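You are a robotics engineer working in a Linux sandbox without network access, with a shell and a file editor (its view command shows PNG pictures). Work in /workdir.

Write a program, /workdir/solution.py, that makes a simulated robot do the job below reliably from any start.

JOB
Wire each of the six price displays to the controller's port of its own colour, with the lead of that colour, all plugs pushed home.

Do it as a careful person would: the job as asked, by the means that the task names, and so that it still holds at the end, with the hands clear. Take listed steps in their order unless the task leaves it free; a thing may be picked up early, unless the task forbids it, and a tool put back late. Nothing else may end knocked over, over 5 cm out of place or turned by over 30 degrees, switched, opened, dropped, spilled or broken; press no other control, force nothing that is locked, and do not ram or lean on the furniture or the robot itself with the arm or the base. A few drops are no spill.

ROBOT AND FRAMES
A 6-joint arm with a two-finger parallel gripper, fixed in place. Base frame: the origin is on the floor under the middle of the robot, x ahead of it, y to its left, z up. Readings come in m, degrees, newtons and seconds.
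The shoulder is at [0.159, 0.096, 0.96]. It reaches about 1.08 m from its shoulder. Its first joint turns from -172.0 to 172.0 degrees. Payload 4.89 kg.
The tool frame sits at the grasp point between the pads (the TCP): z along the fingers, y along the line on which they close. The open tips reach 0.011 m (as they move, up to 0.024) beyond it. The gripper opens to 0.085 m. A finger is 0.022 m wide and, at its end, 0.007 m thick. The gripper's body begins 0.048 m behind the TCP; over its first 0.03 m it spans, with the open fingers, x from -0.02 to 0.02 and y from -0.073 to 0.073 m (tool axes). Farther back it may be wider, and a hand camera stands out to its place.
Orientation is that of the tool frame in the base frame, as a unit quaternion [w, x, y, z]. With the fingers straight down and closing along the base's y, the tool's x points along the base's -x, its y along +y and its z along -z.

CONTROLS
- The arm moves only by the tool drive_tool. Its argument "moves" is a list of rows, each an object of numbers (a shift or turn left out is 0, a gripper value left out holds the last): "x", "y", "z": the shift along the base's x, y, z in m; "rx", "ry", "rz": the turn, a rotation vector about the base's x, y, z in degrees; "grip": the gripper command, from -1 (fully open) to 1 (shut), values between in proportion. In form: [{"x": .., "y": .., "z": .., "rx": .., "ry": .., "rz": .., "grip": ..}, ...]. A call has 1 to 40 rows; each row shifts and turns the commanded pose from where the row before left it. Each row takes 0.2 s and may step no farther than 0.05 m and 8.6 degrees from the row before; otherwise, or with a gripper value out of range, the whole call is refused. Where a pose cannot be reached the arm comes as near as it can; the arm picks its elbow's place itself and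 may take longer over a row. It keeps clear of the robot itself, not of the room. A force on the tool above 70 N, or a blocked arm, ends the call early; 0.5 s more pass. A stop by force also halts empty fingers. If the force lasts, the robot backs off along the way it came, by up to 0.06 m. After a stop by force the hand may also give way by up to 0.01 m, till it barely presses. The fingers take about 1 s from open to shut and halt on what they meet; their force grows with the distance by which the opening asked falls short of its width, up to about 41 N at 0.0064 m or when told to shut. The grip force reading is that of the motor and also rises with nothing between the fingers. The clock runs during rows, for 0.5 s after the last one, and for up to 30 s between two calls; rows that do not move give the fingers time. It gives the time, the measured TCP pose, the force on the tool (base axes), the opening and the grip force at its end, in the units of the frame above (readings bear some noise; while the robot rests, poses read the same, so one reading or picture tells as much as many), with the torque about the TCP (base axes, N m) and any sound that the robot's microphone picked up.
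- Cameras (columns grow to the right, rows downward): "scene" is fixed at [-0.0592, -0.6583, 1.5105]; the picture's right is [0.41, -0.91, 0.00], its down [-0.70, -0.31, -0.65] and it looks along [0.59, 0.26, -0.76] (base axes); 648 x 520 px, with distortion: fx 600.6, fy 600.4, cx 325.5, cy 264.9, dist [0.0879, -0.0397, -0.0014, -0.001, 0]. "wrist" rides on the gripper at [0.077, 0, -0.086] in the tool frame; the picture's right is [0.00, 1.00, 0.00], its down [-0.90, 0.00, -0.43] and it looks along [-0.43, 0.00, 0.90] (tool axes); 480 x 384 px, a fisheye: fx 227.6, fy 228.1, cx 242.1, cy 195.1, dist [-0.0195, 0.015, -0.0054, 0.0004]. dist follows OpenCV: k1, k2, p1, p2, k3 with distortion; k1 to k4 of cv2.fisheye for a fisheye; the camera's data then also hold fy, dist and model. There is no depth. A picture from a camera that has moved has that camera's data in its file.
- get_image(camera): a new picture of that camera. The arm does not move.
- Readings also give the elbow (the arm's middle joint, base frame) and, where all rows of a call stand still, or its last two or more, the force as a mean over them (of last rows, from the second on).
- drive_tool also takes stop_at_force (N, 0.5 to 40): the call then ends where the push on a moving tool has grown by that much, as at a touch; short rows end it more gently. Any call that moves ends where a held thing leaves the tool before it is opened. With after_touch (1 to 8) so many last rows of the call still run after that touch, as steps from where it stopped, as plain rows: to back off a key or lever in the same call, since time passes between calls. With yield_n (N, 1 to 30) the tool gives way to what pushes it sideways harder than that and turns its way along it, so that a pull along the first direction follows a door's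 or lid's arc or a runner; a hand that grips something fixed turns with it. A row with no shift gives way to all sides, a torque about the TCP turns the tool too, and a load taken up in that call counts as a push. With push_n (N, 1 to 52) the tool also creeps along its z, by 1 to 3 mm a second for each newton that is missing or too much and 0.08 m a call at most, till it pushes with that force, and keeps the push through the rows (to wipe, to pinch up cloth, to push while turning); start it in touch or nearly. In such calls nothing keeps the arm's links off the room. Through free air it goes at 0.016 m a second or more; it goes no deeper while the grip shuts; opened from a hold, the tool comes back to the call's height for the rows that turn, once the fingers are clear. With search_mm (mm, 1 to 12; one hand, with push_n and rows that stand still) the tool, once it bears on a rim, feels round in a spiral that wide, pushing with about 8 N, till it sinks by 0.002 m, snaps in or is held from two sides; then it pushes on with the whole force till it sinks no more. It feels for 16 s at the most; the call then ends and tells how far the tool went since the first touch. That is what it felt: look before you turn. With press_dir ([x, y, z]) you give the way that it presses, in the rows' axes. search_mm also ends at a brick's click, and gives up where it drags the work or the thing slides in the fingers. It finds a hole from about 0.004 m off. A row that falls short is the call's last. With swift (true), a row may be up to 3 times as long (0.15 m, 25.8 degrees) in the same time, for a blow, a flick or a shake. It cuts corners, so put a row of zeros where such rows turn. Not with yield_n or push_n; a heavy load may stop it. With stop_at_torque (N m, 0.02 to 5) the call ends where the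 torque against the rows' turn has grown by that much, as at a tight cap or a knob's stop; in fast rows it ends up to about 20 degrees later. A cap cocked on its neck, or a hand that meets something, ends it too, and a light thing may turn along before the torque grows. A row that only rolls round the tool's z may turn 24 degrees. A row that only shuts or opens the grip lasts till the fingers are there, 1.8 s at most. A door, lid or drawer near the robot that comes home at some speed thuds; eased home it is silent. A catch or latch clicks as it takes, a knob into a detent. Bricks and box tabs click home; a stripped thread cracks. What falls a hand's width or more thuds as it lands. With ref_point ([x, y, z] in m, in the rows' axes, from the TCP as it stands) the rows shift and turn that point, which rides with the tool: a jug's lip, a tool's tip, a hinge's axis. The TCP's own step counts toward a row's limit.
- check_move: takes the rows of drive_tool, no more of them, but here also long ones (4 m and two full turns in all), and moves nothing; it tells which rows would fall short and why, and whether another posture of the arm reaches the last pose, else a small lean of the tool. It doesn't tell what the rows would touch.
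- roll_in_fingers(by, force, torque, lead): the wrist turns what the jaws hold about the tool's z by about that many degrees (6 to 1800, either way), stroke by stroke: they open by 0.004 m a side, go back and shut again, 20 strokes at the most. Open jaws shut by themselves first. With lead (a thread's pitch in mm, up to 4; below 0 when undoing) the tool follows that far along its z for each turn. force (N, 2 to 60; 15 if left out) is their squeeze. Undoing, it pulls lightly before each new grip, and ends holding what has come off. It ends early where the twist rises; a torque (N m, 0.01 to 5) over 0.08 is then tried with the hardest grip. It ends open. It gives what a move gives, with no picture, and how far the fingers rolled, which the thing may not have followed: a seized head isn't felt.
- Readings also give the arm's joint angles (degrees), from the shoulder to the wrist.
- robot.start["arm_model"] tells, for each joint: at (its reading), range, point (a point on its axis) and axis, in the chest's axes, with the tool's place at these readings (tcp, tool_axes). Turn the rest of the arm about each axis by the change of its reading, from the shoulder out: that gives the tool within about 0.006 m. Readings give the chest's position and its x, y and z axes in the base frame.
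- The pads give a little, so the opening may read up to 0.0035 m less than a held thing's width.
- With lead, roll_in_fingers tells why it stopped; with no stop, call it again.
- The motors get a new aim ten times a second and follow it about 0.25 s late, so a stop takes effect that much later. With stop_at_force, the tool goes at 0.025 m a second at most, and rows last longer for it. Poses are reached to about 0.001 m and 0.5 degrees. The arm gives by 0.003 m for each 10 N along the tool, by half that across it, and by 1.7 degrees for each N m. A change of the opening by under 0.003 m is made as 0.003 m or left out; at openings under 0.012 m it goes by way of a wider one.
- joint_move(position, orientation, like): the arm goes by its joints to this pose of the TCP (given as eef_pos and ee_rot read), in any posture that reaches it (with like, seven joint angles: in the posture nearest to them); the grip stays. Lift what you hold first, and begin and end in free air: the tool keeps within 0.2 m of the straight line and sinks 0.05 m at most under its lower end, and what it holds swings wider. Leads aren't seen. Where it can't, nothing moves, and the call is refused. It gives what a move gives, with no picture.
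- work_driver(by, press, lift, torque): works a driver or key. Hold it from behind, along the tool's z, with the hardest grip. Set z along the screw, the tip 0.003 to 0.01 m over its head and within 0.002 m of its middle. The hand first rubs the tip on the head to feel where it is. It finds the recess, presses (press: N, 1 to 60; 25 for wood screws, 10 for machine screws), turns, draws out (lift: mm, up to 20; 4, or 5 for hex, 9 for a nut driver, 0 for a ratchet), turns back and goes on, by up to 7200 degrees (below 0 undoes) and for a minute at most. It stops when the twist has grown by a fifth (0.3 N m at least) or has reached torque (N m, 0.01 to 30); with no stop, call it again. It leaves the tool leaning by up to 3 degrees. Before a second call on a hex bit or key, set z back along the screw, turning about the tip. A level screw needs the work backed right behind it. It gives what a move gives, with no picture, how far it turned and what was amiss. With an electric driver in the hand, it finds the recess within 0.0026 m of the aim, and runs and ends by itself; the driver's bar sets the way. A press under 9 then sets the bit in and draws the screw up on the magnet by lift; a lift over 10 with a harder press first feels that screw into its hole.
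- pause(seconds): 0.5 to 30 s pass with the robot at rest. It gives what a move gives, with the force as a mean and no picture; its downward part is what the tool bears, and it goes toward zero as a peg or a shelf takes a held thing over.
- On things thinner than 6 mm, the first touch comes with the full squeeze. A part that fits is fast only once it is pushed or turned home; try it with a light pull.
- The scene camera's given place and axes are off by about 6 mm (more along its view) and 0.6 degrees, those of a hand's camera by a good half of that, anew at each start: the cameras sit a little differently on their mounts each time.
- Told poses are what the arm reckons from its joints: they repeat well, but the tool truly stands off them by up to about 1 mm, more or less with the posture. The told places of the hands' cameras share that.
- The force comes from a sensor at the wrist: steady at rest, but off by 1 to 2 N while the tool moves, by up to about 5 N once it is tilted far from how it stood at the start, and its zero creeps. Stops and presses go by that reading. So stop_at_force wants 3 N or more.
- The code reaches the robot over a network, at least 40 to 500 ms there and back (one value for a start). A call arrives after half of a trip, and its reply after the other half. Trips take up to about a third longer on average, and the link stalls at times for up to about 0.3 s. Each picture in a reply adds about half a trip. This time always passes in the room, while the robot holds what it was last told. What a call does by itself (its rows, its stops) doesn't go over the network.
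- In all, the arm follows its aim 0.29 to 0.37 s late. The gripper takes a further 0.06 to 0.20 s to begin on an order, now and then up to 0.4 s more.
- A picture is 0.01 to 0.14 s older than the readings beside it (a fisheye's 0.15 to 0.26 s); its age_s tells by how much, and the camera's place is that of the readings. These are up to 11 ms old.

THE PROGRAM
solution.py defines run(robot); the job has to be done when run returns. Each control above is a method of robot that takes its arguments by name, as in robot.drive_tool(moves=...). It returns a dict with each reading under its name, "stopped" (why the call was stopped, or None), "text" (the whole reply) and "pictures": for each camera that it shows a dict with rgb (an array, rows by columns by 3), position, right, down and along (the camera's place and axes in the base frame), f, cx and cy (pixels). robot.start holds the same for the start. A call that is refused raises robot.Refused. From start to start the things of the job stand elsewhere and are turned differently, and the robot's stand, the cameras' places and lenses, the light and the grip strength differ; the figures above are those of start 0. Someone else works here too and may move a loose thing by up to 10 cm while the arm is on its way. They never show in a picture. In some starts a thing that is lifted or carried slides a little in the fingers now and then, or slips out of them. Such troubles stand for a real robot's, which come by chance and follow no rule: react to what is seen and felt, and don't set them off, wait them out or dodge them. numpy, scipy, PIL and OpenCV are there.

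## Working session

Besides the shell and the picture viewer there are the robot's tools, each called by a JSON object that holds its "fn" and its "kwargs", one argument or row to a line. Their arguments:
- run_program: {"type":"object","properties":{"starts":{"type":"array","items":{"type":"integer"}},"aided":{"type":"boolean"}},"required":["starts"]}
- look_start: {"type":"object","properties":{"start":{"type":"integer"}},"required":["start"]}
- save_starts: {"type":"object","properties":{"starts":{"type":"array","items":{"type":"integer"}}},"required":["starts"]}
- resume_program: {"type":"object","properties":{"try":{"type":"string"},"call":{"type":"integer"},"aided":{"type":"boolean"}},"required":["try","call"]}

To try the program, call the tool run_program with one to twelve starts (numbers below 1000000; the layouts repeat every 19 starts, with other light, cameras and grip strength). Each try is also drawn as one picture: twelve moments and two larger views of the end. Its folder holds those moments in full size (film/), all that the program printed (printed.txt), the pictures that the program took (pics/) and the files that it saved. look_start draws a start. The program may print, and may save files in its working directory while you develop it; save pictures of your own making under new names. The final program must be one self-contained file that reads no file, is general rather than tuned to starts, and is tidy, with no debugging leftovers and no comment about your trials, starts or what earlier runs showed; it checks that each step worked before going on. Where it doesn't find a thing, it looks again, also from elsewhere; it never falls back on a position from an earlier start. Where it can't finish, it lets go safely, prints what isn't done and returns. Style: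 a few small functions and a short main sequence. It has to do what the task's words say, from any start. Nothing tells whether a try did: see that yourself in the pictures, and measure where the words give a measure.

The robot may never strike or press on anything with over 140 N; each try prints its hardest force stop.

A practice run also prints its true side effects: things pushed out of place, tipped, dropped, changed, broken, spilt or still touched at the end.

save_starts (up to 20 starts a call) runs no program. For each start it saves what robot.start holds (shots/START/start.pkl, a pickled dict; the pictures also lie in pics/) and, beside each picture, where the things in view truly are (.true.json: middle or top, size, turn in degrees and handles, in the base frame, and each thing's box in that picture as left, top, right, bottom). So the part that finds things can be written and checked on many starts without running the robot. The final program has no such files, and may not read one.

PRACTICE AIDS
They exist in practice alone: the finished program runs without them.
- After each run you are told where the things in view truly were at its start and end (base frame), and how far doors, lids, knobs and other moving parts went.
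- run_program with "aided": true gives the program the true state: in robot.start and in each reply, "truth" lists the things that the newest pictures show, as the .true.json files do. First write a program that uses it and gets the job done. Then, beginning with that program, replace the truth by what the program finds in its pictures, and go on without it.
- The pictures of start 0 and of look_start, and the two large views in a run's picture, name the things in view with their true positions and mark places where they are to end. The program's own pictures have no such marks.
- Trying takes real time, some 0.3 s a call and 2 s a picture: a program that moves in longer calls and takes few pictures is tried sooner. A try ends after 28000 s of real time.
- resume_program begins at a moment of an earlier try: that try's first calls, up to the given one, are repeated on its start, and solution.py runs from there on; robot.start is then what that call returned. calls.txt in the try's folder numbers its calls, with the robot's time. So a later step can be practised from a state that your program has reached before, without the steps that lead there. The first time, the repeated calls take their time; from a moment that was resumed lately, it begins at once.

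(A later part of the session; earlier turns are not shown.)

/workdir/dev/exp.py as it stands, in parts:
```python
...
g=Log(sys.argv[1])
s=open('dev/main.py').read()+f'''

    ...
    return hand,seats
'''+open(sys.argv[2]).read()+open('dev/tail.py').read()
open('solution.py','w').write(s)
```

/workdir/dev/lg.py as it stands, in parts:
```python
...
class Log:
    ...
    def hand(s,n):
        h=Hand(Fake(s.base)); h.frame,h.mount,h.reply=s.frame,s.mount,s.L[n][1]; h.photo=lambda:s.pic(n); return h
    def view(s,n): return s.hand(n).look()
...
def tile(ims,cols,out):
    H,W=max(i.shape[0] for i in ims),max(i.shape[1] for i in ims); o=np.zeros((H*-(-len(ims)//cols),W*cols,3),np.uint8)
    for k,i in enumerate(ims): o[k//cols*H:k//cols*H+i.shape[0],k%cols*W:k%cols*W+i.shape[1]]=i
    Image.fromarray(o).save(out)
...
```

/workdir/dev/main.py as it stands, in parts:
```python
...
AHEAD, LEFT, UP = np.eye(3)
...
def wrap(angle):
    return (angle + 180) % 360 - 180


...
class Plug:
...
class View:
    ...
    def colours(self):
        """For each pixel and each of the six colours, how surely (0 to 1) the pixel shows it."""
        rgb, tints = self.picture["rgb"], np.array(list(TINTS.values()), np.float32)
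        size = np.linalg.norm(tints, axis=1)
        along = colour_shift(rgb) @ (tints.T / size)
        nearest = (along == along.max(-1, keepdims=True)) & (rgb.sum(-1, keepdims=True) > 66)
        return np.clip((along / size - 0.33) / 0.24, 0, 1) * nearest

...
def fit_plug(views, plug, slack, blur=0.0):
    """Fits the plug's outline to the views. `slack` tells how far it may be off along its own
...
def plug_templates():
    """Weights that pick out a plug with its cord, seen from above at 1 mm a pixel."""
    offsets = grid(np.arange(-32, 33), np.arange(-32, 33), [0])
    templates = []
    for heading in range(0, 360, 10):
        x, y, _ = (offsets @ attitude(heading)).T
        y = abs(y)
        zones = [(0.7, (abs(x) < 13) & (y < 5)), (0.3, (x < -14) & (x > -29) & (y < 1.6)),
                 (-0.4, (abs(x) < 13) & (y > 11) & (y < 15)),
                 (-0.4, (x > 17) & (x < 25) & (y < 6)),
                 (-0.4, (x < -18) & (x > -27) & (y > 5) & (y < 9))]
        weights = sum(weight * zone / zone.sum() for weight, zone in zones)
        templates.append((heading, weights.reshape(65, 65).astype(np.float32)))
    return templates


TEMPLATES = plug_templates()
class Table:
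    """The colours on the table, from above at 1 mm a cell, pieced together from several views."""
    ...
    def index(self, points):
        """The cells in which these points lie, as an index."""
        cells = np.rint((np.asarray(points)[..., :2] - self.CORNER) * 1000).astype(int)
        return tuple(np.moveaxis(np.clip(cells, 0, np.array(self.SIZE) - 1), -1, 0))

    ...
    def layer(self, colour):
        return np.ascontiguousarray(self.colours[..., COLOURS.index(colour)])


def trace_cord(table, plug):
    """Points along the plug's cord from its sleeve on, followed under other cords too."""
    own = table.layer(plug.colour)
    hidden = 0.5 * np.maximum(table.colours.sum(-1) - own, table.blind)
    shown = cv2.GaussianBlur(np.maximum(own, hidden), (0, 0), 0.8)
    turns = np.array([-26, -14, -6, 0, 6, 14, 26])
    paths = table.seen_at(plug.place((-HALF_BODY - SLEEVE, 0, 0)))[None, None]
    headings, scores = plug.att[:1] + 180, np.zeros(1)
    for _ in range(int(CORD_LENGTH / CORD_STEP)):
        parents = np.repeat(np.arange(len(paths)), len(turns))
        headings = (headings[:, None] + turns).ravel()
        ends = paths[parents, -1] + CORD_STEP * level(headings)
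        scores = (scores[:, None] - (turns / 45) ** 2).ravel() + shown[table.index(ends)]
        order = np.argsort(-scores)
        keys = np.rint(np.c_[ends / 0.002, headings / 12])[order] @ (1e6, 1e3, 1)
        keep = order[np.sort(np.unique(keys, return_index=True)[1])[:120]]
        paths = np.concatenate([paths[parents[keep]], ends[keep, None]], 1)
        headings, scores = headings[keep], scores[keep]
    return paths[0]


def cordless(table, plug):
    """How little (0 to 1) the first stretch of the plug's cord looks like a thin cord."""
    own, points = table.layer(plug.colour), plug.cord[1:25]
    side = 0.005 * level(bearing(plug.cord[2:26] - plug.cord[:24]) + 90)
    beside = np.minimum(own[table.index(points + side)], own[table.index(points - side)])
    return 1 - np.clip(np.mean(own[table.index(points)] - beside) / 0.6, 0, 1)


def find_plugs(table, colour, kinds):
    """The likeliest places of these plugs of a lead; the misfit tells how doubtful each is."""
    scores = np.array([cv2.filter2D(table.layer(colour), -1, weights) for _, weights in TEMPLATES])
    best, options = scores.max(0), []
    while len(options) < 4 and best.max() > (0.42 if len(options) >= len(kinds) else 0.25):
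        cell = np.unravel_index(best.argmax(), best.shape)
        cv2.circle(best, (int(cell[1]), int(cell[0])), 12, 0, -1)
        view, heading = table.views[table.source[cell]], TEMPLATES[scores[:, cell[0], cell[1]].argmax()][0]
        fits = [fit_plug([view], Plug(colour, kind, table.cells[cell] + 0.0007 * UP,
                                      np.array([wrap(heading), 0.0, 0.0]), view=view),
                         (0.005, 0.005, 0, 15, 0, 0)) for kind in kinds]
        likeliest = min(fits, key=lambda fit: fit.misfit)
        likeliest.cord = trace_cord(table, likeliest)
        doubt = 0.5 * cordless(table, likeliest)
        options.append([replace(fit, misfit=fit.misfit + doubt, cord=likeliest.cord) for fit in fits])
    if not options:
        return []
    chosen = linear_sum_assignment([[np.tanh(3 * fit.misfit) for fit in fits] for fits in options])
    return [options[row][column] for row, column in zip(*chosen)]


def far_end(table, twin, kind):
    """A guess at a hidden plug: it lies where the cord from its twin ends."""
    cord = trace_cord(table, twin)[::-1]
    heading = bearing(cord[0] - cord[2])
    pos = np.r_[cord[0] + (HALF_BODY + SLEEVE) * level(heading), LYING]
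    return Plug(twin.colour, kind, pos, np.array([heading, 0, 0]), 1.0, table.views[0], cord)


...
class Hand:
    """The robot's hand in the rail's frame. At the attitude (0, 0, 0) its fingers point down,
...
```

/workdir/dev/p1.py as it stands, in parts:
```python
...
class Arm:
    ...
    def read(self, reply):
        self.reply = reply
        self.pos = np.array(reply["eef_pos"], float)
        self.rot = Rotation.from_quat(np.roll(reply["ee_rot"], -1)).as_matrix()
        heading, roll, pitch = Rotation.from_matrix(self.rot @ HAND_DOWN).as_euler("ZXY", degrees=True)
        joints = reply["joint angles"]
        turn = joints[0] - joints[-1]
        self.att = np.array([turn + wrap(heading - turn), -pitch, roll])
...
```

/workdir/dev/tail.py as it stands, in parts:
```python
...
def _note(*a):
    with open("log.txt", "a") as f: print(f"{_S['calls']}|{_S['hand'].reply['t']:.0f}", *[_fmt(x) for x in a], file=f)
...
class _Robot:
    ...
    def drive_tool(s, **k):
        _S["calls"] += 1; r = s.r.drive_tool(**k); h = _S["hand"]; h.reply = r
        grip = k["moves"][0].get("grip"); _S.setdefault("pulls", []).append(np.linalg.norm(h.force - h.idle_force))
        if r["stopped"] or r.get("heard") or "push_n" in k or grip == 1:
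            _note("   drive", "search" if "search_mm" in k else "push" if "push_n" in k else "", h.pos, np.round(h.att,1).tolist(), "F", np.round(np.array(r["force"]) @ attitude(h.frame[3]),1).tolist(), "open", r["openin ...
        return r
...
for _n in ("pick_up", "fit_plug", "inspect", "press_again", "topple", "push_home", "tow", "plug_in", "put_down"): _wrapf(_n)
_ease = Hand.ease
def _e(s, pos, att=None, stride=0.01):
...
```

View /workdir/v/a.png

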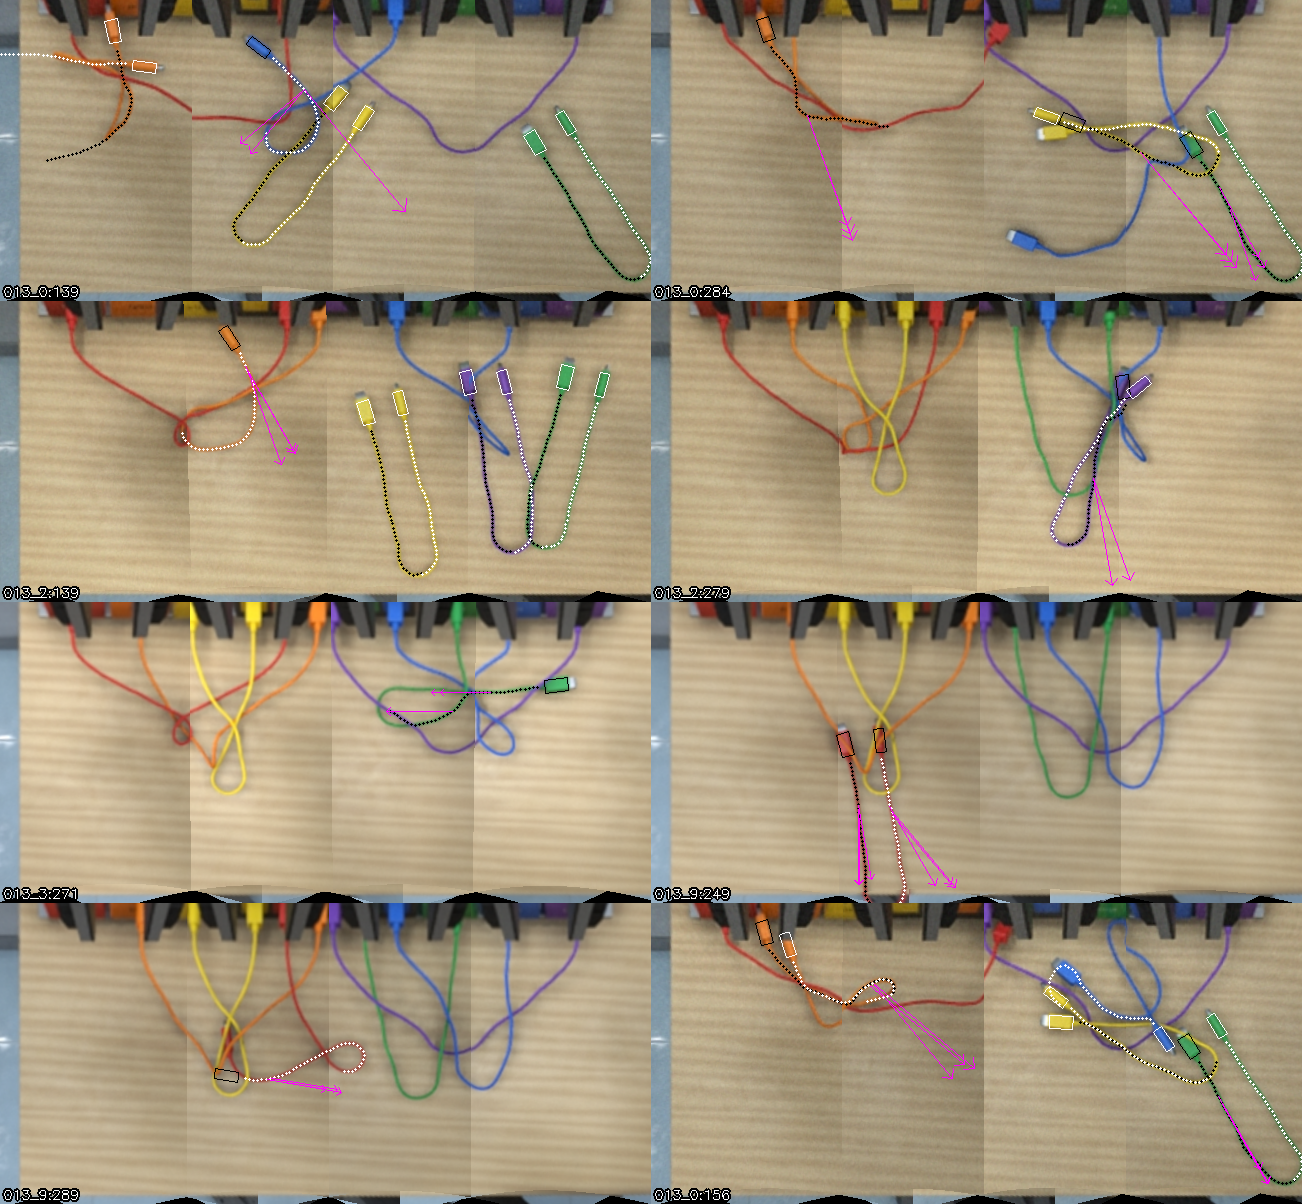

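```bash
cd /workdir && python3 - <<'E'
import sys; sys.path.insert(0,'dev')
from lg import *
import main
g=Log('013_0'); ns=[m for m in sorted(g.L) if m<=284][-4:]
T=Table([g.view(n) for n in ns])
f0=main.fit_plug
def f(*a,**k):
    r=f0(*a,**k); print(a[1].pos,a[1].att,'->',r.kind,r.pos,r.att,round(r.misfit,2)); return r
main.fit_plug=f
for p in find_plugs(T,'yellow',['flat','round']): print(p.kind,p.pos,p.misfit,cordless(T,p))
L=T.layer('yellow')[220:320,380:480]
tile([cv2.resize((np.dstack([L]*3)*255).astype(np.uint8),None,fx=4,fy=4)],1,'v/a.png')
E
```

```text
[-0.137 -0.155 -0.03 ] [-100.    0.    0.] -> flat [-0.138 -0.158 -0.03 ] [-98.647   0.      0.   ] 0.46
[-0.137 -0.155 -0.03 ] [-100.    0.    0.] -> round [-0.137 -0.155 -0.03 ] [-98.403   0.      0.   ] 0.5
[-0.117 -0.083 -0.03 ] [70.  0.  0.] -> flat [-0.12  -0.085 -0.03 ] [60.122  0.     0.   ] 0.25
[-0.117 -0.083 -0.03 ] [70.  0.  0.] -> round [-0.119 -0.084 -0.03 ] [71.092  0.     0.   ] 0.18
[-0.149 -0.278 -0.03 ] [-110.    0.    0.] -> flat [-0.151 -0.277 -0.03 ] [-106.086    0.       0.   ] 1.24
[-0.149 -0.278 -0.03 ] [-110.    0.    0.] -> round [-0.151 -0.278 -0.03 ] [-112.254    0.       0.   ] 0.84
[-0.133 -0.143 -0.03 ] [60.  0.  0.] -> flat [-0.135 -0.144 -0.03 ] [66.952  0.     0.   ] 1.02
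[-0.133 -0.143 -0.03 ] [60.  0.  0.] -> round [-0.136 -0.144 -0.03 ] [83.97  0.    0.  ] 0.46
flat [-0.138 -0.158 -0.03 ] 0.7084246177458217 0.49077278
round [-0.119 -0.084 -0.03 ] 0.17741508456458682 0.0
```

```bash
cd /workdir && python3 - <<'E'
s=open('dev/main.py').read()
i=s.index('def find_plugs('); j=s.index('def far_end(')
s=s[:i]+'''def plug_spots(table, colour):
    """Cells and headings at which a plug of this colour may lie, the likeliest first."""
    scores = np.array([cv2.filter2D(table.layer(colour), -1, weights) for weights in TEMPLATES])
    best = scores.max(0)
    while best.max() > 0.25:
        row, column = np.unravel_index(best.argmax(), best.shape)
        cv2.circle(best, (int(column), int(row)), 10, 0, -1)
        yield (row, column), wrap(10.0 * scores[:, row, column].argmax())


def find_plugs(table, colour, kinds):
    """The likeliest places of these plugs of a lead; the misfit tells how doubtful each is."""
    options, chosen = [], []
    for cell, heading in islice(plug_spots(table, colour), 10):
        view = table.views[table.source[cell]]
        fits = [fit_plug([view], Plug(colour, kind, table.cells[cell] + 0.0007 * UP,
                                      np.array([heading, 0, 0]), view=view),
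                         (0.005, 0.005, 0, 15, 0, 0)) for kind in kinds]
        likeliest = min(fits, key=lambda fit: fit.misfit)
        if any(np.linalg.norm(likeliest.pos - option[0].pos) < 0.009 for option in options):
            continue
        likeliest.cord = trace_cord(table, likeliest)
        doubt = 0.5 * cordless(table, likeliest)
        options.append([replace(fit, misfit=fit.misfit + doubt, cord=likeliest.cord) for fit in fits])
        pairs = linear_sum_assignment([[np.tanh(3 * fit.misfit) for fit in fits] for fits in options])
        chosen = [options[row][column] for row, column in zip(*pairs)]
        if sum(plug.misfit < 0.12 for plug in chosen) == len(kinds):
            break
    return chosen


'''+s[j:]
s=s.replace('templates.append((heading, weights.reshape(65, 65).astype(np.float32)))','templates.append(weights.reshape(65, 65).astype(np.float32))')
s=s.replace('"""Weights that pick out a plug with its cord, seen from above at 1 mm a pixel."""','"""Weights that pick out a plug with its cord, from above at 1 mm a pixel, for every 10 degrees."""')
s=s.replace("hidden = 0.5 * np.maximum(table.colours.sum(-1) - own, table.blind)","hidden = np.maximum(0.5 * (table.colours.sum(-1) - own), 0.3 * table.blind)")
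open('dev/main.py','w').write(s)
t=open('dev/tail.py').read()
t=t.replace("_ease = Hand.ease","""_insp = inspect
def inspect(hand):
    r = _insp(hand); _note("WIRED", " ".join(c[0] + k[0] for c, k in hand.wired)); return r
_ease = Hand.ease""")
open('dev/tail.py','w').write(t)
E
python3 dev/t3.py 013_0:139 013_0:284 013_2:296 013_2:279 013_0:373 013_9:249 013_9:289 013_0:156; cat dev/main.py dev/tail.py > solution.py; python3 -c "import solution"
```

```text
013_0:139 4.5 blue | of 0.11 [0, 0] 26.0, or 0.11 [0, 16] 5.0, yf 0.10 [5, 51] 5.0, yr 0.06 [0, 0] 5.0, gf 0.03 [0, 0] 5.0, gr 0.04 [0, 0] 5.0, br 0.03 [0, 0] -
013_0:284 5.6 orange | of 0.11 [0, 0] -, yf 0.26 [0, 136] 5.0, yr 0.18 [0, 96] 5.0, gf 0.13 [132, 112] -, gr 0.04 [0, 5] 5.0
013_2:296 2.8 purple | pf 0.15 [167, 0] -, pr 0.09 [4, 112] 5.0
013_2:279 2.8 purple | pf 1.00 [225, 83] -, pr 0.21 [0, 65] 5.0
013_0:373 3.7 yellow | yf 0.22 [0, 146] 5.0, yr 0.16 [0, 104] 5.0, gf 0.14 [133, 111] -, gr 0.03 [0, 5] 5.0
013_9:249 2.7 red | rf 0.08 [100, 0] -, rr 0.34 [188, 179] -
013_9:289 1.9 red | rr 0.46 [209, 170] -
013_0:156 5.5 orange | of 0.11 [0, 0] -, or 0.15 [0, 76] -, yf 0.19 [0, 70] 5.0, yr 0.08 [0, 123] 5.0, gf 0.05 [48, 99] -, gr 0.03 [0, 0] 5.0, br 0.04 [0, 117] 5.0
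```

{"fn": "run_program", "kwargs": {
  "starts": [0,2,3,9]
}}

```text
start 0: the program ran to its end; ended at 2598 s after 1451 calls; force stops 0; side effects: none; picture: runs/014_start0/film.png
truly, at the start (base frame, m): red lead middle [0.707, -0.385, 0.744]; red flat plug middle [0.663, -0.496, 0.746], turned 148.0 degrees; red round plug middle [0.624, -0.474, 0.746], turned 148.0 degrees; orange lead middle [0.705, -0.457, 0.743]; orange flat plug middle [0.746, -0.57, 0.745], turned -172.0 degrees; orange round plug middle [0.703, -0.579, 0.746], turned -169.0 degrees; yellow lead middle [0.551, -0.41, 0.743]; yellow flat plug middle [0.504, -0.52, 0.745], turned 153.0 degrees; yellow round plug middle [0.469, -0.499, 0.746], turned 145.0 degrees; green lead middle [0.182, -0.381, 0.742]; green flat plug middle [0.264, -0.47, 0.745], turned -148.0 degrees; green round plug middle [0.227, -0.493, 0.746], turned -148.0 degrees; blue lead middle [0.618, -0.45, 0.743]; blue flat plug middle [0.651, -0.567, 0.745], turned -173.0 degrees; blue round plug middle [0.609, -0.57, 0.746], turned 179.0 degrees; purple lead middle [0.44, -0.437, 0.742]
truly, at the end (base frame, m): red lead middle [0.693, -0.512, 0.758]; red flat plug middle [0.566, -0.606, 0.776], turned 0.0 degrees; red round plug middle [0.813, -0.607, 0.776], turned 0.0 degrees; orange lead middle [0.645, -0.509, 0.754]; orange flat plug middle [0.536, -0.604, 0.776], turned 166.0 degrees; orange round plug middle [0.739, -0.606, 0.776], turned -179.0 degrees; yellow lead middle [0.535, -0.525, 0.759]; yellow flat plug middle [0.6, -0.607, 0.776], turned -180.0 degrees; yellow round plug middle [0.629, -0.499, 0.75], turned -112.0 degrees; green lead middle [0.182, -0.381, 0.742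]; green flat plug middle [0.264, -0.47, 0.745], turned -148.0 degrees; green round plug middle [0.227, -0.493, 0.746], turned -148.0 degrees; blue lead middle [0.397, -0.533, 0.772]; blue flat plug middle [0.43, -0.606, 0.776], turned -180.0 degrees; blue round plug middle [0.291, -0.607, 0.776], turned -1.0 degrees; purple lead middle [0.354, -0.516, 0.755]
purple flat plug: its cord is caught
purple flat plug: the fingers came down on something
red flat plug: its cord is caught
orange round plug: its cord is caught
orange round plug: its cord is caught
blue round plug: from close by it doesn't lie free
blue flat plug: its cord is caught
blue round plug: the fingers came down on something
yellow flat plug: its cord is caught
yellow round plug: its cord is caught
yellow round plug: its cord is caught
yellow round plug: its cord is caught
Not plugged in: yellow round plug, green flat plug, green round plug

start 2: the program ran to its end; ended at 2449 s after 1431 calls; force stops 0; side effects: none; picture: runs/014_start2/film.png
truly, at the start (base frame, m): red lead middle [0.242, 0.758, 0.742]; red flat plug middle [0.36, 0.731, 0.745], turned -113.0 degrees; red round plug middle [0.343, 0.69, 0.746], turned -113.0 degrees; orange lead middle [0.369, 0.825, 0.742]; orange flat plug middle [0.476, 0.768, 0.745], turned -128.0 degrees; orange round plug middle [0.449, 0.734, 0.746], turned -128.0 degrees; yellow lead middle [0.298, 0.469, 0.742]; yellow flat plug middle [0.408, 0.519, 0.745], turned -76.0 degrees; yellow round plug middle [0.419, 0.476, 0.746], turned -76.0 degrees; green lead middle [0.33, 0.286, 0.743]; green flat plug middle [0.449, 0.277, 0.745], turned -105.0 degrees; green round plug middle [0.441, 0.233, 0.746], turned -106.0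 degrees; blue lead middle [0.333, 0.596, 0.742]; blue flat plug middle [0.454, 0.609, 0.745], turned -95.0 degrees; blue round plug middle [0.45, 0.565, 0.746], turned -95.0 degrees; purple lead middle [0.327, 0.35, 0.743]
truly, at the end (base frame, m): red lead middle [0.418, 0.714, 0.757]; red flat plug middle [0.506, 0.615, 0.776], turned -88.0 degrees; red round plug middle [0.507, 0.863, 0.776], turned -90.0 degrees; orange lead middle [0.416, 0.686, 0.763]; orange flat plug middle [0.506, 0.582, 0.776], turned -90.0 degrees; orange round plug middle [0.507, 0.789, 0.776], turned -90.0 degrees; yellow lead middle [0.397, 0.695, 0.761]; yellow flat plug middle [0.507, 0.65, 0.776], turned -90.0 degrees; yellow round plug middle [0.507, 0.715, 0.776], turned -90.0 degrees; green lead middle [0.39, 0.462, 0.757]; green flat plug middle [0.506, 0.514, 0.776], turned -90.0 degrees; green round plug middle [0.507, 0.415, 0.776], turned -90.0 degrees; blue lead middle [0.424, 0.393, 0.765]; blue flat plug middle [0.506, 0.48, 0.776], turned -89.0 degrees; blue round plug middle [0.507, 0.341, 0.776], turned -90.0 degrees; purple lead middle [0.412, 0.406, 0.766]
blue flat plug: its cord is caught
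blue round plug: its cord is caught
red round plug: its cord is caught
red round plug: its cord is caught
orange flat plug: its cord is caught
orange flat plug: its cord is caught
orange flat plug: its cord is caught
orange flat plug: its cord is caught
orange flat plug: its cord is caught
green flat plug: its cord is caught
green round plug: its cord is caught
green round plug: the fingers came down on something
purple round plug: the fingers came down on something

start 3: the program ran to its end; ended at 2640 s after 1537 calls; force stops 0; side effects: none; picture: runs/014_start3/film.png
truly, at the start (base frame, m): red lead middle [0.644, 0.249, 0.742]; red flat plug middle [0.759, 0.286, 0.745], turned -83.0 degrees; red round plug middle [0.765, 0.242, 0.746], turned -83.0 degrees; orange lead middle [0.597, 0.348, 0.742]; orange flat plug middle [0.71, 0.392, 0.745], turned -79.0 degrees; orange round plug middle [0.719, 0.349, 0.746], turned -79.0 degrees; yellow lead middle [0.592, 0.095, 0.742]; yellow flat plug middle [0.711, 0.116, 0.745], turned -90.0 degrees; yellow round plug middle [0.711, 0.072, 0.746], turned -90.0 degrees; green lead middle [0.583, -0.103, 0.743]; green flat plug middle [0.706, -0.108, 0.745], turned -106.0 degrees; green round plug middle [0.691, -0.156, 0.746], turned -99.0 degrees; blue lead middle [0.661, 0.188, 0.742]; blue flat plug middle [0.781, 0.202, 0.745], turned -93.0 degrees; blue round plug middle [0.778, 0.158, 0.746], turned -93.0 degrees; purple lead middle [0.577, -0.102, 0.744]
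truly, at the end (base frame, m): red lead middle [0.725, 0.287, 0.761]; red flat plug middle [0.806, 0.166, 0.776], turned -90.0 degrees; red round plug middle [0.807, 0.413, 0.776], turned -90.0 degrees; orange lead middle [0.707, 0.238, 0.761]; orange flat plug middle [0.806, 0.132, 0.776], turned -90.0 degrees; orange round plug middle [0.807, 0.339, 0.776], turned 89.0 degrees; yellow lead middle [0.695, 0.217, 0.767]; yellow flat plug middle [0.806, 0.2, 0.776], turned -90.0 degrees; yellow round plug middle [0.806, 0.265, 0.777], turned -90.0 degrees; green lead middle [0.692, 0.027, 0.759]; green flat plug middle [0.806, 0.064, 0.776], turned -90.0 degrees; green round plug middle [0.807, -0.035, 0.776], turned -90.0 degrees; blue lead middle [0.725, -0.069, 0.773]; blue flat plug middle [0.806, 0.03, 0.776], turned -90.0 degrees; blue round plug middle [0.807, -0.109, 0.777], turned -88.0 degrees; purple lead middle [0.716, -0.044, 0.757]
purple round plug: its cord is caught
purple round plug: the fingers came down on something
blue flat plug: its cord is caught
blue round plug: its cord is caught
blue round plug: the fingers came down on something
blue round plug: its cord is caught
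red flat plug: its cord is caught
red flat plug: its cord is caught
red flat plug: its cord is caught
red round plug: its cord is caught
red round plug: its cord is caught
red round plug: its cord is caught
green round plug: its cord is caught
green round plug: its cord is caught
yellow flat plug: its cord is caught
yellow round plug: its cord is caught
yellow round plug: its cord is caught
yellow round plug: its cord is caught
green flat plug: the fingers came down on something

start 9: the program ran to its end; ended at 2318 s after 1424 calls; force stops 0; side effects: none; picture: runs/014_start9/film.png
truly, at the start (base frame, m): red lead middle [0.484, -0.306, 0.742]; red flat plug middle [0.525, -0.42, 0.745], turned -171.0 degrees; red round plug middle [0.482, -0.427, 0.746], turned -171.0 degrees; orange lead middle [0.574, -0.381, 0.742]; orange flat plug middle [0.615, -0.495, 0.745], turned -170.0 degrees; orange round plug middle [0.572, -0.503, 0.746], turned -170.0 degrees; yellow lead middle [0.304, -0.351, 0.742]; yellow flat plug middle [0.33, -0.469, 0.745], turned -178.0 degrees; yellow round plug middle [0.286, -0.471, 0.746], turned -178.0 degrees; green lead middle [0.061, -0.403, 0.742]; green flat plug middle [0.109, -0.514, 0.745], turned -167.0 degrees; green round plug middle [0.066, -0.524, 0.746], turned -167.0 degrees; blue lead middle [0.462, -0.372, 0.744]; blue flat plug middle [0.465, -0.496, 0.745], turned 149.0 degrees; blue round plug middle [0.427, -0.474, 0.746], turned 149.0 degrees; purple lead middle [0.231, -0.367, 0.742]
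truly, at the end (base frame, m): red lead middle [0.539, -0.468, 0.776]; red flat plug middle [0.416, -0.556, 0.776], turned 180.0 degrees; red round plug middle [0.663, -0.557, 0.776], turned -180.0 degrees; orange lead middle [0.504, -0.474, 0.768]; orange flat plug middle [0.382, -0.557, 0.776], turned 180.0 degrees; orange round plug middle [0.589, -0.557, 0.776], turned 0.0 degrees; yellow lead middle [0.486, -0.446, 0.758]; yellow flat plug middle [0.45, -0.556, 0.776], turned 180.0 degrees; yellow round plug middle [0.515, -0.557, 0.776], turned -180.0 degrees; green lead middle [0.228, -0.461, 0.752]; green flat plug middle [0.314, -0.556, 0.776], turned 180.0 degrees; green round plug middle [0.215, -0.556, 0.775], turned -180.0 degrees; blue lead middle [0.188, -0.449, 0.758]; blue flat plug middle [0.28, -0.557, 0.776], turned -180.0 degrees; blue round plug middle [0.141, -0.557, 0.776], turned 179.0 degrees; purple lead middle [0.208, -0.465, 0.758]
yellow round plug: its cord is caught
green flat plug: its cord is caught
green round plug: its cord is caught
green round plug: its cord is caught
green round plug: it stood on its edge
green round plug: its cord is caught
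purple flat plug: its cord is caught
blue round plug: the fingers came down on something
purple round plug: its cord is caught
purple round plug: its cord is caught
purple round plug: its cord is caught
purple round plug: its cord is caught
blue round plug: its cord is caught
blue flat plug: its cord is caught
red round plug: its cord is caught
```

```bash
cd /workdir; grep -h "ease" runs/014_start9/log.txt | head -42 | cut -c1-190; echo; grep -h CAUGHT runs/014_start*/log.txt | awk '{s=""; for(i=NF-6;i<=NF;i++) s=s" "$i; print s}' | paste - - - - | head -30; grep -h -c pop runs/014_start*/log.txt
```

```text
36|53    ease ok [-104.8, -35.2, 5.2] lim1.5 0.8 1.2
39|58    ease ok [-116.8, -35.6, -4.0] lim1.5 0.6
43|64    ease ok [-116.4, -35.4, 49.8] lim1.5 0.8 0.7 0.9 0.4
52|78    ease ok [-116.8, 85.6, 45.7] lim1.5 0.8 0.9 1.1 0.8 0.5 0.3 0.6 0.7 0.4
59|87    ease ok [-35.0, 84.8, 39.7] lim1.5 0.7 0.6 0.4 0.2 0.2 1.1
61|90    ease ok [-30.8, 85.3, 20.3] lim1.5 0.5 0.5
66|103    ease ok [-24.0, 86.7, 69.6] lim1.5 0.6 1.4 0.6
71|113    ease ok [-24.2, 86.9, 159.8] lim1.5 0.4 0.7 0.4 0.4
85|132    ease ok [-99.9, -75.3, 5.3] lim1.5 0.6 0.5
88|137    ease ok [-108.9, -67.9, -4.2] lim1.5 1.5
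92|143    ease ok [-108.6, -67.9, 49.5] lim1.5 1.4 1.3 1.1 1.1
97|151    ease CAUGHT [-109.4, -38.8, 49.5] lim1.5 0.8 0.8 1.1 1.6 0.5
99|154    ease CAUGHT [-108.9, -38.5, 49.9] lim1.5 1.6 0.9
105|166    ease ok [-117.3, -39.0, 70.1] lim1.5 1.0 1.2 1.2 0.8
108|172    ease CAUGHT [-117.5, -39.0, 70.0] lim1.5 1.6 1.2
109|173    ease ok [-125.5, -39.2, 70.3] lim3.0 1.2
114|182    ease ok [-125.6, -38.9, 160.5] lim3.0 0.7 1.2 1.0 0.9
128|201    ease ok [-108.8, -39.2, 4.5] lim1.5 0.7 0.2
131|206    ease ok [-118.2, -32.3, -4.2] lim1.5 1.0
135|212    ease ok [-117.5, -32.0, 50.2] lim1.5 0.7 0.9 0.9 0.7
148|232    ease ok [-116.8, 150.3, 44.7] lim1.5 0.6 0.5 0.7 0.8 0.7 1.0 1.0 0.9 0.6 0.4 0.4 0.6 0.6
155|242    ease ok [-36.4, 150.7, 40.0] lim1.5 0.9 0.6 0.6 0.3 0.3 0.3
157|244    ease ok [-31.1, 150.5, 19.8] lim1.5 0.5 1.3
162|257    ease ok [-24.7, 150.0, 70.4] lim1.5 1.2 0.5 0.9
167|267    ease ok [-24.1, 150.2, 159.6] lim1.5 0.5 1.1 1.1 1.1
181|289    ease ok [-59.0, -257.2, 4.5] lim1.5 0.7 0.9
184|294    ease ok [-70.7, -259.0, -4.2] lim1.5 1.0
188|300    ease ok [-70.9, -258.8, 49.8] lim1.5 0.4 0.9 1.1 0.6
203|324    ease ok [-117.3, -50.9, 44.6] lim1.5 0.9 0.8 0.9 0.5 0.6 0.6 1.0 0.3 0.7 1.2 0.5 1.5 0.8 1.1 0.6
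210|333    ease ok [-36.5, -50.4, 39.2] lim1.5 1.3 1.2 0.8 1.0 1.2 1.0
212|336    ease CAUGHT [-35.7, -51.0, 39.1] lim1.5 1.7 1.1
216|342    ease ok [-87.5, -50.4, 39.2] lim1.5 1.1 0.8 0.8 0.8
222|354    ease ok [-94.9, -51.3, 69.9] lim1.5 1.2 0.9 1.0 0.8
227|363    ease ok [-95.1, -52.0, 160.4] lim1.5 0.7 0.8 0.9 1.1
241|388    ease ok [-83.6, -52.9, 5.2] lim1.5 0.8 0.3
244|392    ease ok [-95.1, -57.1, -4.7] lim1.5 0.7
248|398    ease ok [-94.6, -56.9, 49.6] lim1.5 0.5 0.5 0.8 0.7
250|401    ease ok [-116.9, -51.6, 45.7] lim1.5 0.8 0.6
257|411    ease ok [-37.3, -50.3, 39.7] lim1.5 1.1 1.0 1.0 0.8 0.9 1.1
259|414    ease ok [-31.9, -50.3, 19.8] lim1.5 0.4 0.8
264|428    ease ok [-25.3, -49.4, 70.4] lim1.5 1.1 0.6 1.0
269|437    ease ok [-25.5, -49.5, 159.5] lim1.5 1.2 0.7 0.8 0.5

 CAUGHT [-61.8, -70.6, -9.7] lim1.5 1.5 1.0	 1.2 0.3 0.5 0.8 0.4 1.6 0.9	 CAUGHT [-117.3, 51.3, 47.3] lim1.5 1.6 0.5	 lim1.5 1.1 0.8 1.4 1.5 1.8 1.1
 CAUGHT [-98.1, 198.7, 45.6] lim1.5 1.7 1.2	 CAUGHT [-98.8, 198.5, -6.8] lim1.5 1.7 2.1	 47.2] lim1.5 1.2 0.8 1.2 1.6 0.9	 CAUGHT [-105.3, 209.8, 46.7] lim1.5 1.7 0.7
 114.7] lim1.5 0.8 0.7 1.4 2.1 1.7	 0.9 0.9 0.9 1.1 1.2 2.1 0.2	 [-209.4, 145.8, 2.7] lim1.5 0.7 1.9 0.6	 [-204.4, 144.8, 2.8] lim1.5 0.8 2.2 0.6
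 [-207.4, 145.7, 3.5] lim2.0 1.5 2.5 0.9	 148.7, 2.7] lim2.5 1.4 2.2 3.1 1.4	 [-202.5, 146.8, 3.1] lim3.0 1.5 3.5 0.6	 [-205.8, 149.7, 3.1] lim3.5 1.6 4.9 1.2
 [-224.9, 150.7, 3.5] lim4.0 1.6 5.0 1.0	 [-207.0, 147.9, 3.3] lim4.5 1.0 4.7 0.5	 [-337.9, 153.0, 43.2] lim1.5 0.9 1.9 2.0	 CAUGHT [-90.8, 206.8, -3.9] lim1.5 2.3 3.6
 1.3 0.9 0.4 0.6 0.5 1.6 0.8	 [-66.3, -483.1, 38.9] lim1.5 0.6 1.6 1.1	 0.7 1.2 1.4 1.4 1.0 1.7 0.7	 0.2 1.2 0.7 0.8 1.4 1.8 0.8
 CAUGHT [-106.6, -34.8, -6.6] lim1.5 2.3 1.6	 1.3 1.3 1.3 1.4 0.9 1.9 0.8	 [-113.8, 121.1, 45.9] lim1.5 1.1 1.5 0.8	 122.0, 93.2] lim1.5 1.4 1.2 1.7 1.1
 CAUGHT [-125.1, 113.0, -0.7] lim1.5 1.8 1.1	 [-125.5, 113.0, -0.5] lim1.5 1.2 1.5 0.7	 [-82.2, 45.6, -4.2] lim1.5 1.5 1.9 0.7	 114.8] lim1.5 1.2 1.2 1.3 1.5 1.2
 CAUGHT [-83.2, -13.7, -3.6] lim1.5 1.5 1.2	 [-116.3, 291.9, 45.2] lim1.5 1.2 1.9 1.2	 CAUGHT [-116.6, 292.3, 45.8] lim1.5 1.7 1.3	 CAUGHT [-116.7, 292.6, -5.7] lim1.5 1.7 3.4
 293.1, 47.8] lim1.5 0.7 1.5 1.6 0.8	 CAUGHT [-123.2, 299.4, -3.6] lim1.5 2.2 7.1	 297.9, 152.8] lim3.0 1.5 0.8 1.6 1.5	 0.4 0.3 1.2 0.5 1.3 1.8 1.6
 [-186.4, 196.4, -4.9] lim1.5 1.0 1.6 0.6	 CAUGHT [-11.4, 290.1, 26.6] lim2.0 4.3 14.4	 CAUGHT [-11.4, 289.8, 25.8] lim3.5 2.3 1.5	 CAUGHT [-56.0, 213.0, -3.5] lim1.5 1.6 1.0
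 1.3 0.7 1.1 1.3 1.1 2.4 0.7	 [-99.1, 88.5, 47.0] lim1.5 1.4 2.2 0.9	 47.6] lim1.5 1.3 0.9 1.1 1.9 1.1	 CAUGHT [-112.1, 68.2, 47.8] lim1.5 2.8 0.7
 [-116.6, 74.2, 49.6] lim2.0 1.4 2.3 0.6	 115.1] lim2.0 1.5 1.3 1.0 2.5 0.7	 47.7] lim2.5 0.7 0.5 1.4 3.3 0.8	 [-23.8, 223.7, 70.5] lim1.5 1.4 1.6 0.7
 [-23.9, 149.9, 70.2] lim1.5 0.5 1.7 1.3	 lim1.5 0.8 1.1 1.0 1.0 1.8 0.7	 CAUGHT [-93.6, -313.6, -4.3] lim1.5 1.7 0.9	 CAUGHT [-93.4, -313.5, -3.7] lim1.5 1.5 1.0
 CAUGHT [-94.2, -314.2, 39.9] lim1.5 1.9 1.2	 CAUGHT [-102.8, -314.4, 69.2] lim1.5 1.6 0.9	 115.1] lim1.5 1.1 1.2 1.1 1.6 1.2	 [-87.8, -192.5, 43.4] lim1.5 1.2 1.5 0.8
 [-318.3, -67.9, 69.9] lim1.5 1.0 1.5 1.2	 [-14.9, -298.6, 22.7] lim1.5 1.0 1.9 0.8	 CAUGHT [-15.6, 293.2, 13.9] lim2.5 0.8 1.0	 -200.5, 49.9] lim1.5 0.6 0.4 1.5 1.0
 CAUGHT [-128.2, -181.3, 69.5] lim1.5 1.5 0.9	 22.8] lim1.5 1.3 1.4 1.0 1.9 0.6	 CAUGHT [-55.2, 88.0, 23.0] lim1.5 1.7 1.3	 88.5, 93.5] lim1.5 1.1 0.6 1.6 1.2
 CAUGHT [-37.3, -225.0, 41.0] lim1.5 1.5 0.1	 115.2] lim1.5 0.9 0.5 0.4 1.7 1.2	 [-100.8, -209.8, 69.8] lim1.5 0.8 1.7 0.3	 48.9] lim2.0 1.4 0.6 0.8 2.1 1.4
 -175.4, 13.2] lim2.0 1.3 1.4 2.0 1.7	 [-77.1, 167.7, 50.4] lim1.5 0.7 1.8 0.3	 CAUGHT [-87.8, 163.2, -7.5] lim1.5 1.6 0.6	 [-96.0, 161.3, -3.6] lim1.5 0.7 1.8 0.4
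 CAUGHT [-107.7, 160.4, -3.5] lim1.5 1.9 0.7	 [-108.1, 160.1, -4.5] lim1.5 1.0 1.5 1.2	 1.2 1.5 0.6 1.0 1.5 1.7 0.9	 [-122.8, 257.3, -7.7] lim1.5 1.1 1.6 1.0
 43.3] lim1.5 1.0 1.0 1.4 1.5 1.5	 [-110.6, 298.9, 69.7] lim1.5 1.2 1.7 1.6	 291.8, 9.6] lim1.5 1.4 1.2 1.8 0.9	 291.8, 16.9] lim1.5 1.4 1.3 1.8 1.3
 CAUGHT [-112.7, 292.3, -7.7] lim1.5 1.6 1.5	 CAUGHT [-164.3, -234.0, -9.5] lim1.5 1.8 0.3	 CAUGHT [-180.4, -206.3, -10.6] lim1.5 1.8 0.6	 22.9] lim1.5 0.6 0.6 0.8 1.5 0.5
 lim1.5 0.7 0.5 0.9 1.1 2.0 0.4	 0.6, 9.5] lim1.5 1.3 1.3 1.7 0.2	 84.2, 35.6] lim1.5 0.8 0.6 1.5 0.7	 CAUGHT [-121.3, -37.0, -5.1] lim1.5 1.9 0.6
 -37.1, 13.6] lim1.5 1.5 1.3 1.7 0.3	 CAUGHT [-117.3, 150.2, 43.9] lim1.5 1.8 1.2	 43.1] lim1.5 1.0 1.1 0.5 1.9 0.7	 CAUGHT [-162.6, -7.2, 69.6] lim1.5 1.6 0.8
 CAUGHT [-96.7, -99.6, 42.7] lim1.5 1.6 0.6	 [-96.7, -99.6, 42.5] lim1.5 1.0 1.6 1.0	 [-148.9, -100.0, -10.5] lim1.5 0.5 1.7 1.5	 49.5] lim1.5 0.8 0.8 1.1 1.6 0.5
 CAUGHT [-108.9, -38.5, 49.9] lim1.5 1.6 0.9	 CAUGHT [-117.5, -39.0, 70.0] lim1.5 1.6 1.2	 CAUGHT [-35.7, -51.0, 39.1] lim1.5 1.7 1.1	 [-61.4, -278.0, 50.0] lim1.5 0.9 1.5 0.4
 -149.3, 44.6] lim1.5 0.7 1.2 1.5 0.8	 44.2] lim1.5 1.4 1.1 1.1 1.6 1.1	 [-112.4, -171.5, 0.9] lim1.5 1.2 1.8 1.6	 CAUGHT [-114.5, -186.3, -3.6] lim1.5 1.6 0.6
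 1.2 1.6 1.1 1.4 2.2 2.5 1.3	 CAUGHT [-97.8, -128.0, -2.3] lim1.5 1.6 1.2	 CAUGHT [-98.0, -128.8, -2.3] lim1.5 1.6 0.9	 -185.2, 49.7] lim1.5 0.9 1.2 1.7 0.7
 31.4] lim1.5 1.2 0.9 1.4 1.5 0.9	 0.5 0.6 1.2 1.0 1.3 1.9 0.9	 CAUGHT [-128.6, -272.2, -2.5] lim1.5 1.6 16.8	 [-134.6, -264.5, 49.2] lim1.5 0.9 1.5 0.8
 [-134.6, -264.5, 49.0] lim1.5 0.1 1.6 0.5	 47.4] lim2.0 0.6 1.5 1.2 2.1 1.2	 CAUGHT [-150.1, -278.2, 69.8] lim2.0 2.3 1.5	 1.5 1.2 1.1 0.8 1.2 1.8 1.7
0
0
0
0
```

```bash
cd /workdir && grep -h -B7 -A3 "483.1" runs/014_start*/log.txt | cut -c1-170;  grep -h -B4 -A2 "337.9" runs/014_start*/log.txt | cut -c1-170; cp solution.py dev/sol014.py; cat > solution.py <<'E'
import numpy as np
def run(robot):
    def show(t,r): print(t, np.round(r["force"],2), r.get("mean force"))
    for k in range(3): show("pause.5", robot.pause(seconds=0.5))
    for k in range(3): show("pause2", robot.pause(seconds=2))
    for k in range(5):
        show("mv4", robot.drive_tool(moves=[{"y":0.015},{},{},{},{}], stop_at_force=4)); show("  p1", robot.pause(seconds=1))
    for k in range(4):
        robot.drive_tool(moves=[{"rz":7.5}]*6); show("rz45", robot.pause(seconds=1))
    for k in range(2):
        robot.drive_tool(moves=[{"ry":5}]*3); show("ry15", robot.pause(seconds=1))
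    for k in range(2):
        robot.pause(seconds=30); show("30s", robot.pause(seconds=1))
E
```

```text
1095|1963    ease ok [-24.3, -83.7, 70.1] lim1.5 0.3 1.0 0.6
1100|1973    ease ok [-24.3, -83.7, 160.4] lim1.5 0.4 0.4 0.7 0.7
1108|1984 survey -> 
1108|1984 next_plug -> <br [-31.6, -485.0, -30.0] [-3.5, 0.0, 0.0] m0.59>
1108|1984 crowding -> (0 77.1)
1108|1984 plan_tow -> ([-66.3, -483.4, -10.6] [-3.5, 5.0, 0.0] [-131.3, -304.9, -10.6])
1113|1998    drive  [-66.2, -483.3, 7.6] (-3.5 4.9 -0.1) F (-0.3 -0.5 1.8) open 15.8  : the force on the tool changed by
1114|2000    ease CAUGHT [-66.3, -483.1, 38.9] lim1.5 0.6 1.6 1.1
1114|2000 tow TROUBLE the fingers came down on something
1117|2005    ease ok [-74.2, -482.3, 70.1] lim1.5 0.9 0.9
1122|2016    ease ok [-74.0, -482.8, 159.4] lim1.5 1.1 0.7 0.8 1.2
917|1637 crowding -> (0 76.1)
917|1637 fit_plug -> <br [-340.5, 149.3, -31.0] [-94.0, -0.5, 0.0] m0.49>
917|1637 crowding -> (0 76.1)
917|1637 pick_up TROUBLE from close by it doesn't lie free
921|1644    ease CAUGHT [-337.9, 153.0, 43.2] lim1.5 0.9 1.9 2.0
923|1648    ease ok [-345.8, 153.0, 69.9] lim3.0 1.7 1.5
928|1658    ease ok [-345.6, 152.8, 159.9] lim3.0 1.7 1.7 1.4 1.5
```

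{"fn": "run_program", "kwargs": {
  "starts": [0]
}}

```text
start 0: the program ran to its end; ended at 120 s after 32 calls; force stops 0; side effects: none; picture: runs/015_start0/film.png
truly, at the start (base frame, m): red lead middle [0.707, -0.385, 0.744]; red flat plug middle [0.663, -0.496, 0.746], turned 148.0 degrees; red round plug middle [0.624, -0.474, 0.746], turned 148.0 degrees; orange lead middle [0.705, -0.457, 0.743]; orange flat plug middle [0.746, -0.57, 0.745], turned -172.0 degrees; orange round plug middle [0.703, -0.579, 0.746], turned -169.0 degrees; yellow lead middle [0.551, -0.41, 0.743]; yellow flat plug middle [0.504, -0.52, 0.745], turned 153.0 degrees; yellow round plug middle [0.469, -0.499, 0.746], turned 145.0 degrees; green lead middle [0.182, -0.381, 0.742]; green flat plug middle [0.264, -0.47, 0.745], turned -148.0 degrees; green round plug middle [0.227, -0.493, 0.746], turned -148.0 degrees; blue lead middle [0.618, -0.45, 0.743]; blue flat plug middle [0.651, -0.567, 0.745], turned -173.0 degrees; blue round plug middle [0.609, -0.57, 0.746], turned 179.0 degrees; purple lead middle [0.44, -0.437, 0.742]
truly, at the end (base frame, m): red lead middle [0.707, -0.385, 0.744]; red flat plug middle [0.663, -0.496, 0.746], turned 148.0 degrees; red round plug middle [0.624, -0.474, 0.746], turned 148.0 degrees; orange lead middle [0.705, -0.457, 0.743]; orange flat plug middle [0.746, -0.57, 0.745], turned -172.0 degrees; orange round plug middle [0.703, -0.579, 0.746], turned -169.0 degrees; yellow lead middle [0.551, -0.41, 0.743]; yellow flat plug middle [0.504, -0.52, 0.745], turned 153.0 degrees; yellow round plug middle [0.469, -0.499, 0.746], turned 145.0 degrees; green lead middle [0.182, -0.381, 0.742]; green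 flat plug middle [0.264, -0.47, 0.745], turned -148.0 degrees; green round plug middle [0.227, -0.493, 0.746], turned -148.0 degrees; blue lead middle [0.618, -0.45, 0.743]; blue flat plug middle [0.651, -0.567, 0.745], turned -173.0 degrees; blue round plug middle [0.609, -0.57, 0.746], turned 179.0 degrees; purple lead middle [0.44, -0.437, 0.742]
pause.5 [0. 0. 0.] [0.02, 0.01, 0.0]
pause.5 [ 0.2  0.2 -0.1] [0.03, -0.01, -0.03]
pause.5 [0.1 0.  0. ] [0.02, 0.01, 0.01]
pause2 [0.1 0.1 0.2] [0.02, 0.01, 0.02]
pause2 [ 0.  -0.1  0.1] [0.01, 0.0, 0.04]
pause2 [-0.1  0.1 -0.1] [0.0, 0.0, 0.04]
mv4 [-0.1 -0.4  0.3] [-0.1, -0.24, 0.24]
  p1 [ 0.  -0.1  0. ] [-0.04, -0.23, 0.16]
mv4 [ 0.1 -0.4  0. ] [-0.07, -0.33, 0.03]
  p1 [-0.2 -0.6 -0.1] [-0.1, -0.44, 0.07]
mv4 [-0.3 -0.4  0.8] [-0.23, -0.55, 0.47]
  p1 [-0.4 -0.6  0.4] [-0.25, -0.62, 0.52]
mv4 [-0.5 -1.3  0.5] [-0.46, -1.1, 0.45]
  p1 [-0.5 -1.2  0.3] [-0.58, -1.2, 0.46]
mv4 [ 0.6 -0.9  0.4] [0.48, -0.68, 0.37]
  p1 [ 0.5 -0.9  0.2] [0.53, -0.78, 0.34]
rz45 [-0.3 -0.4  0.4] [-0.12, -0.45, 0.44]
rz45 [ 0.  -0.5  0.1] [0.12, -0.5, 0.32]
rz45 [ 0.1 -0.6  0.3] [-0.02, -0.69, 0.48]
rz45 [ 0.  -0.5  0.3] [0.07, -0.68, 0.37]
ry15 [0.  0.1 0.4] [0.07, -0.06, 0.42]
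ry15 [ 0.6 -0.1  0.5] [0.53, 0.02, 0.36]
30s [0.3 0.  0.4] [0.53, -0.04, 0.42]
30s [0.4 0.  0.3] [0.47, -0.08, 0.32]
```

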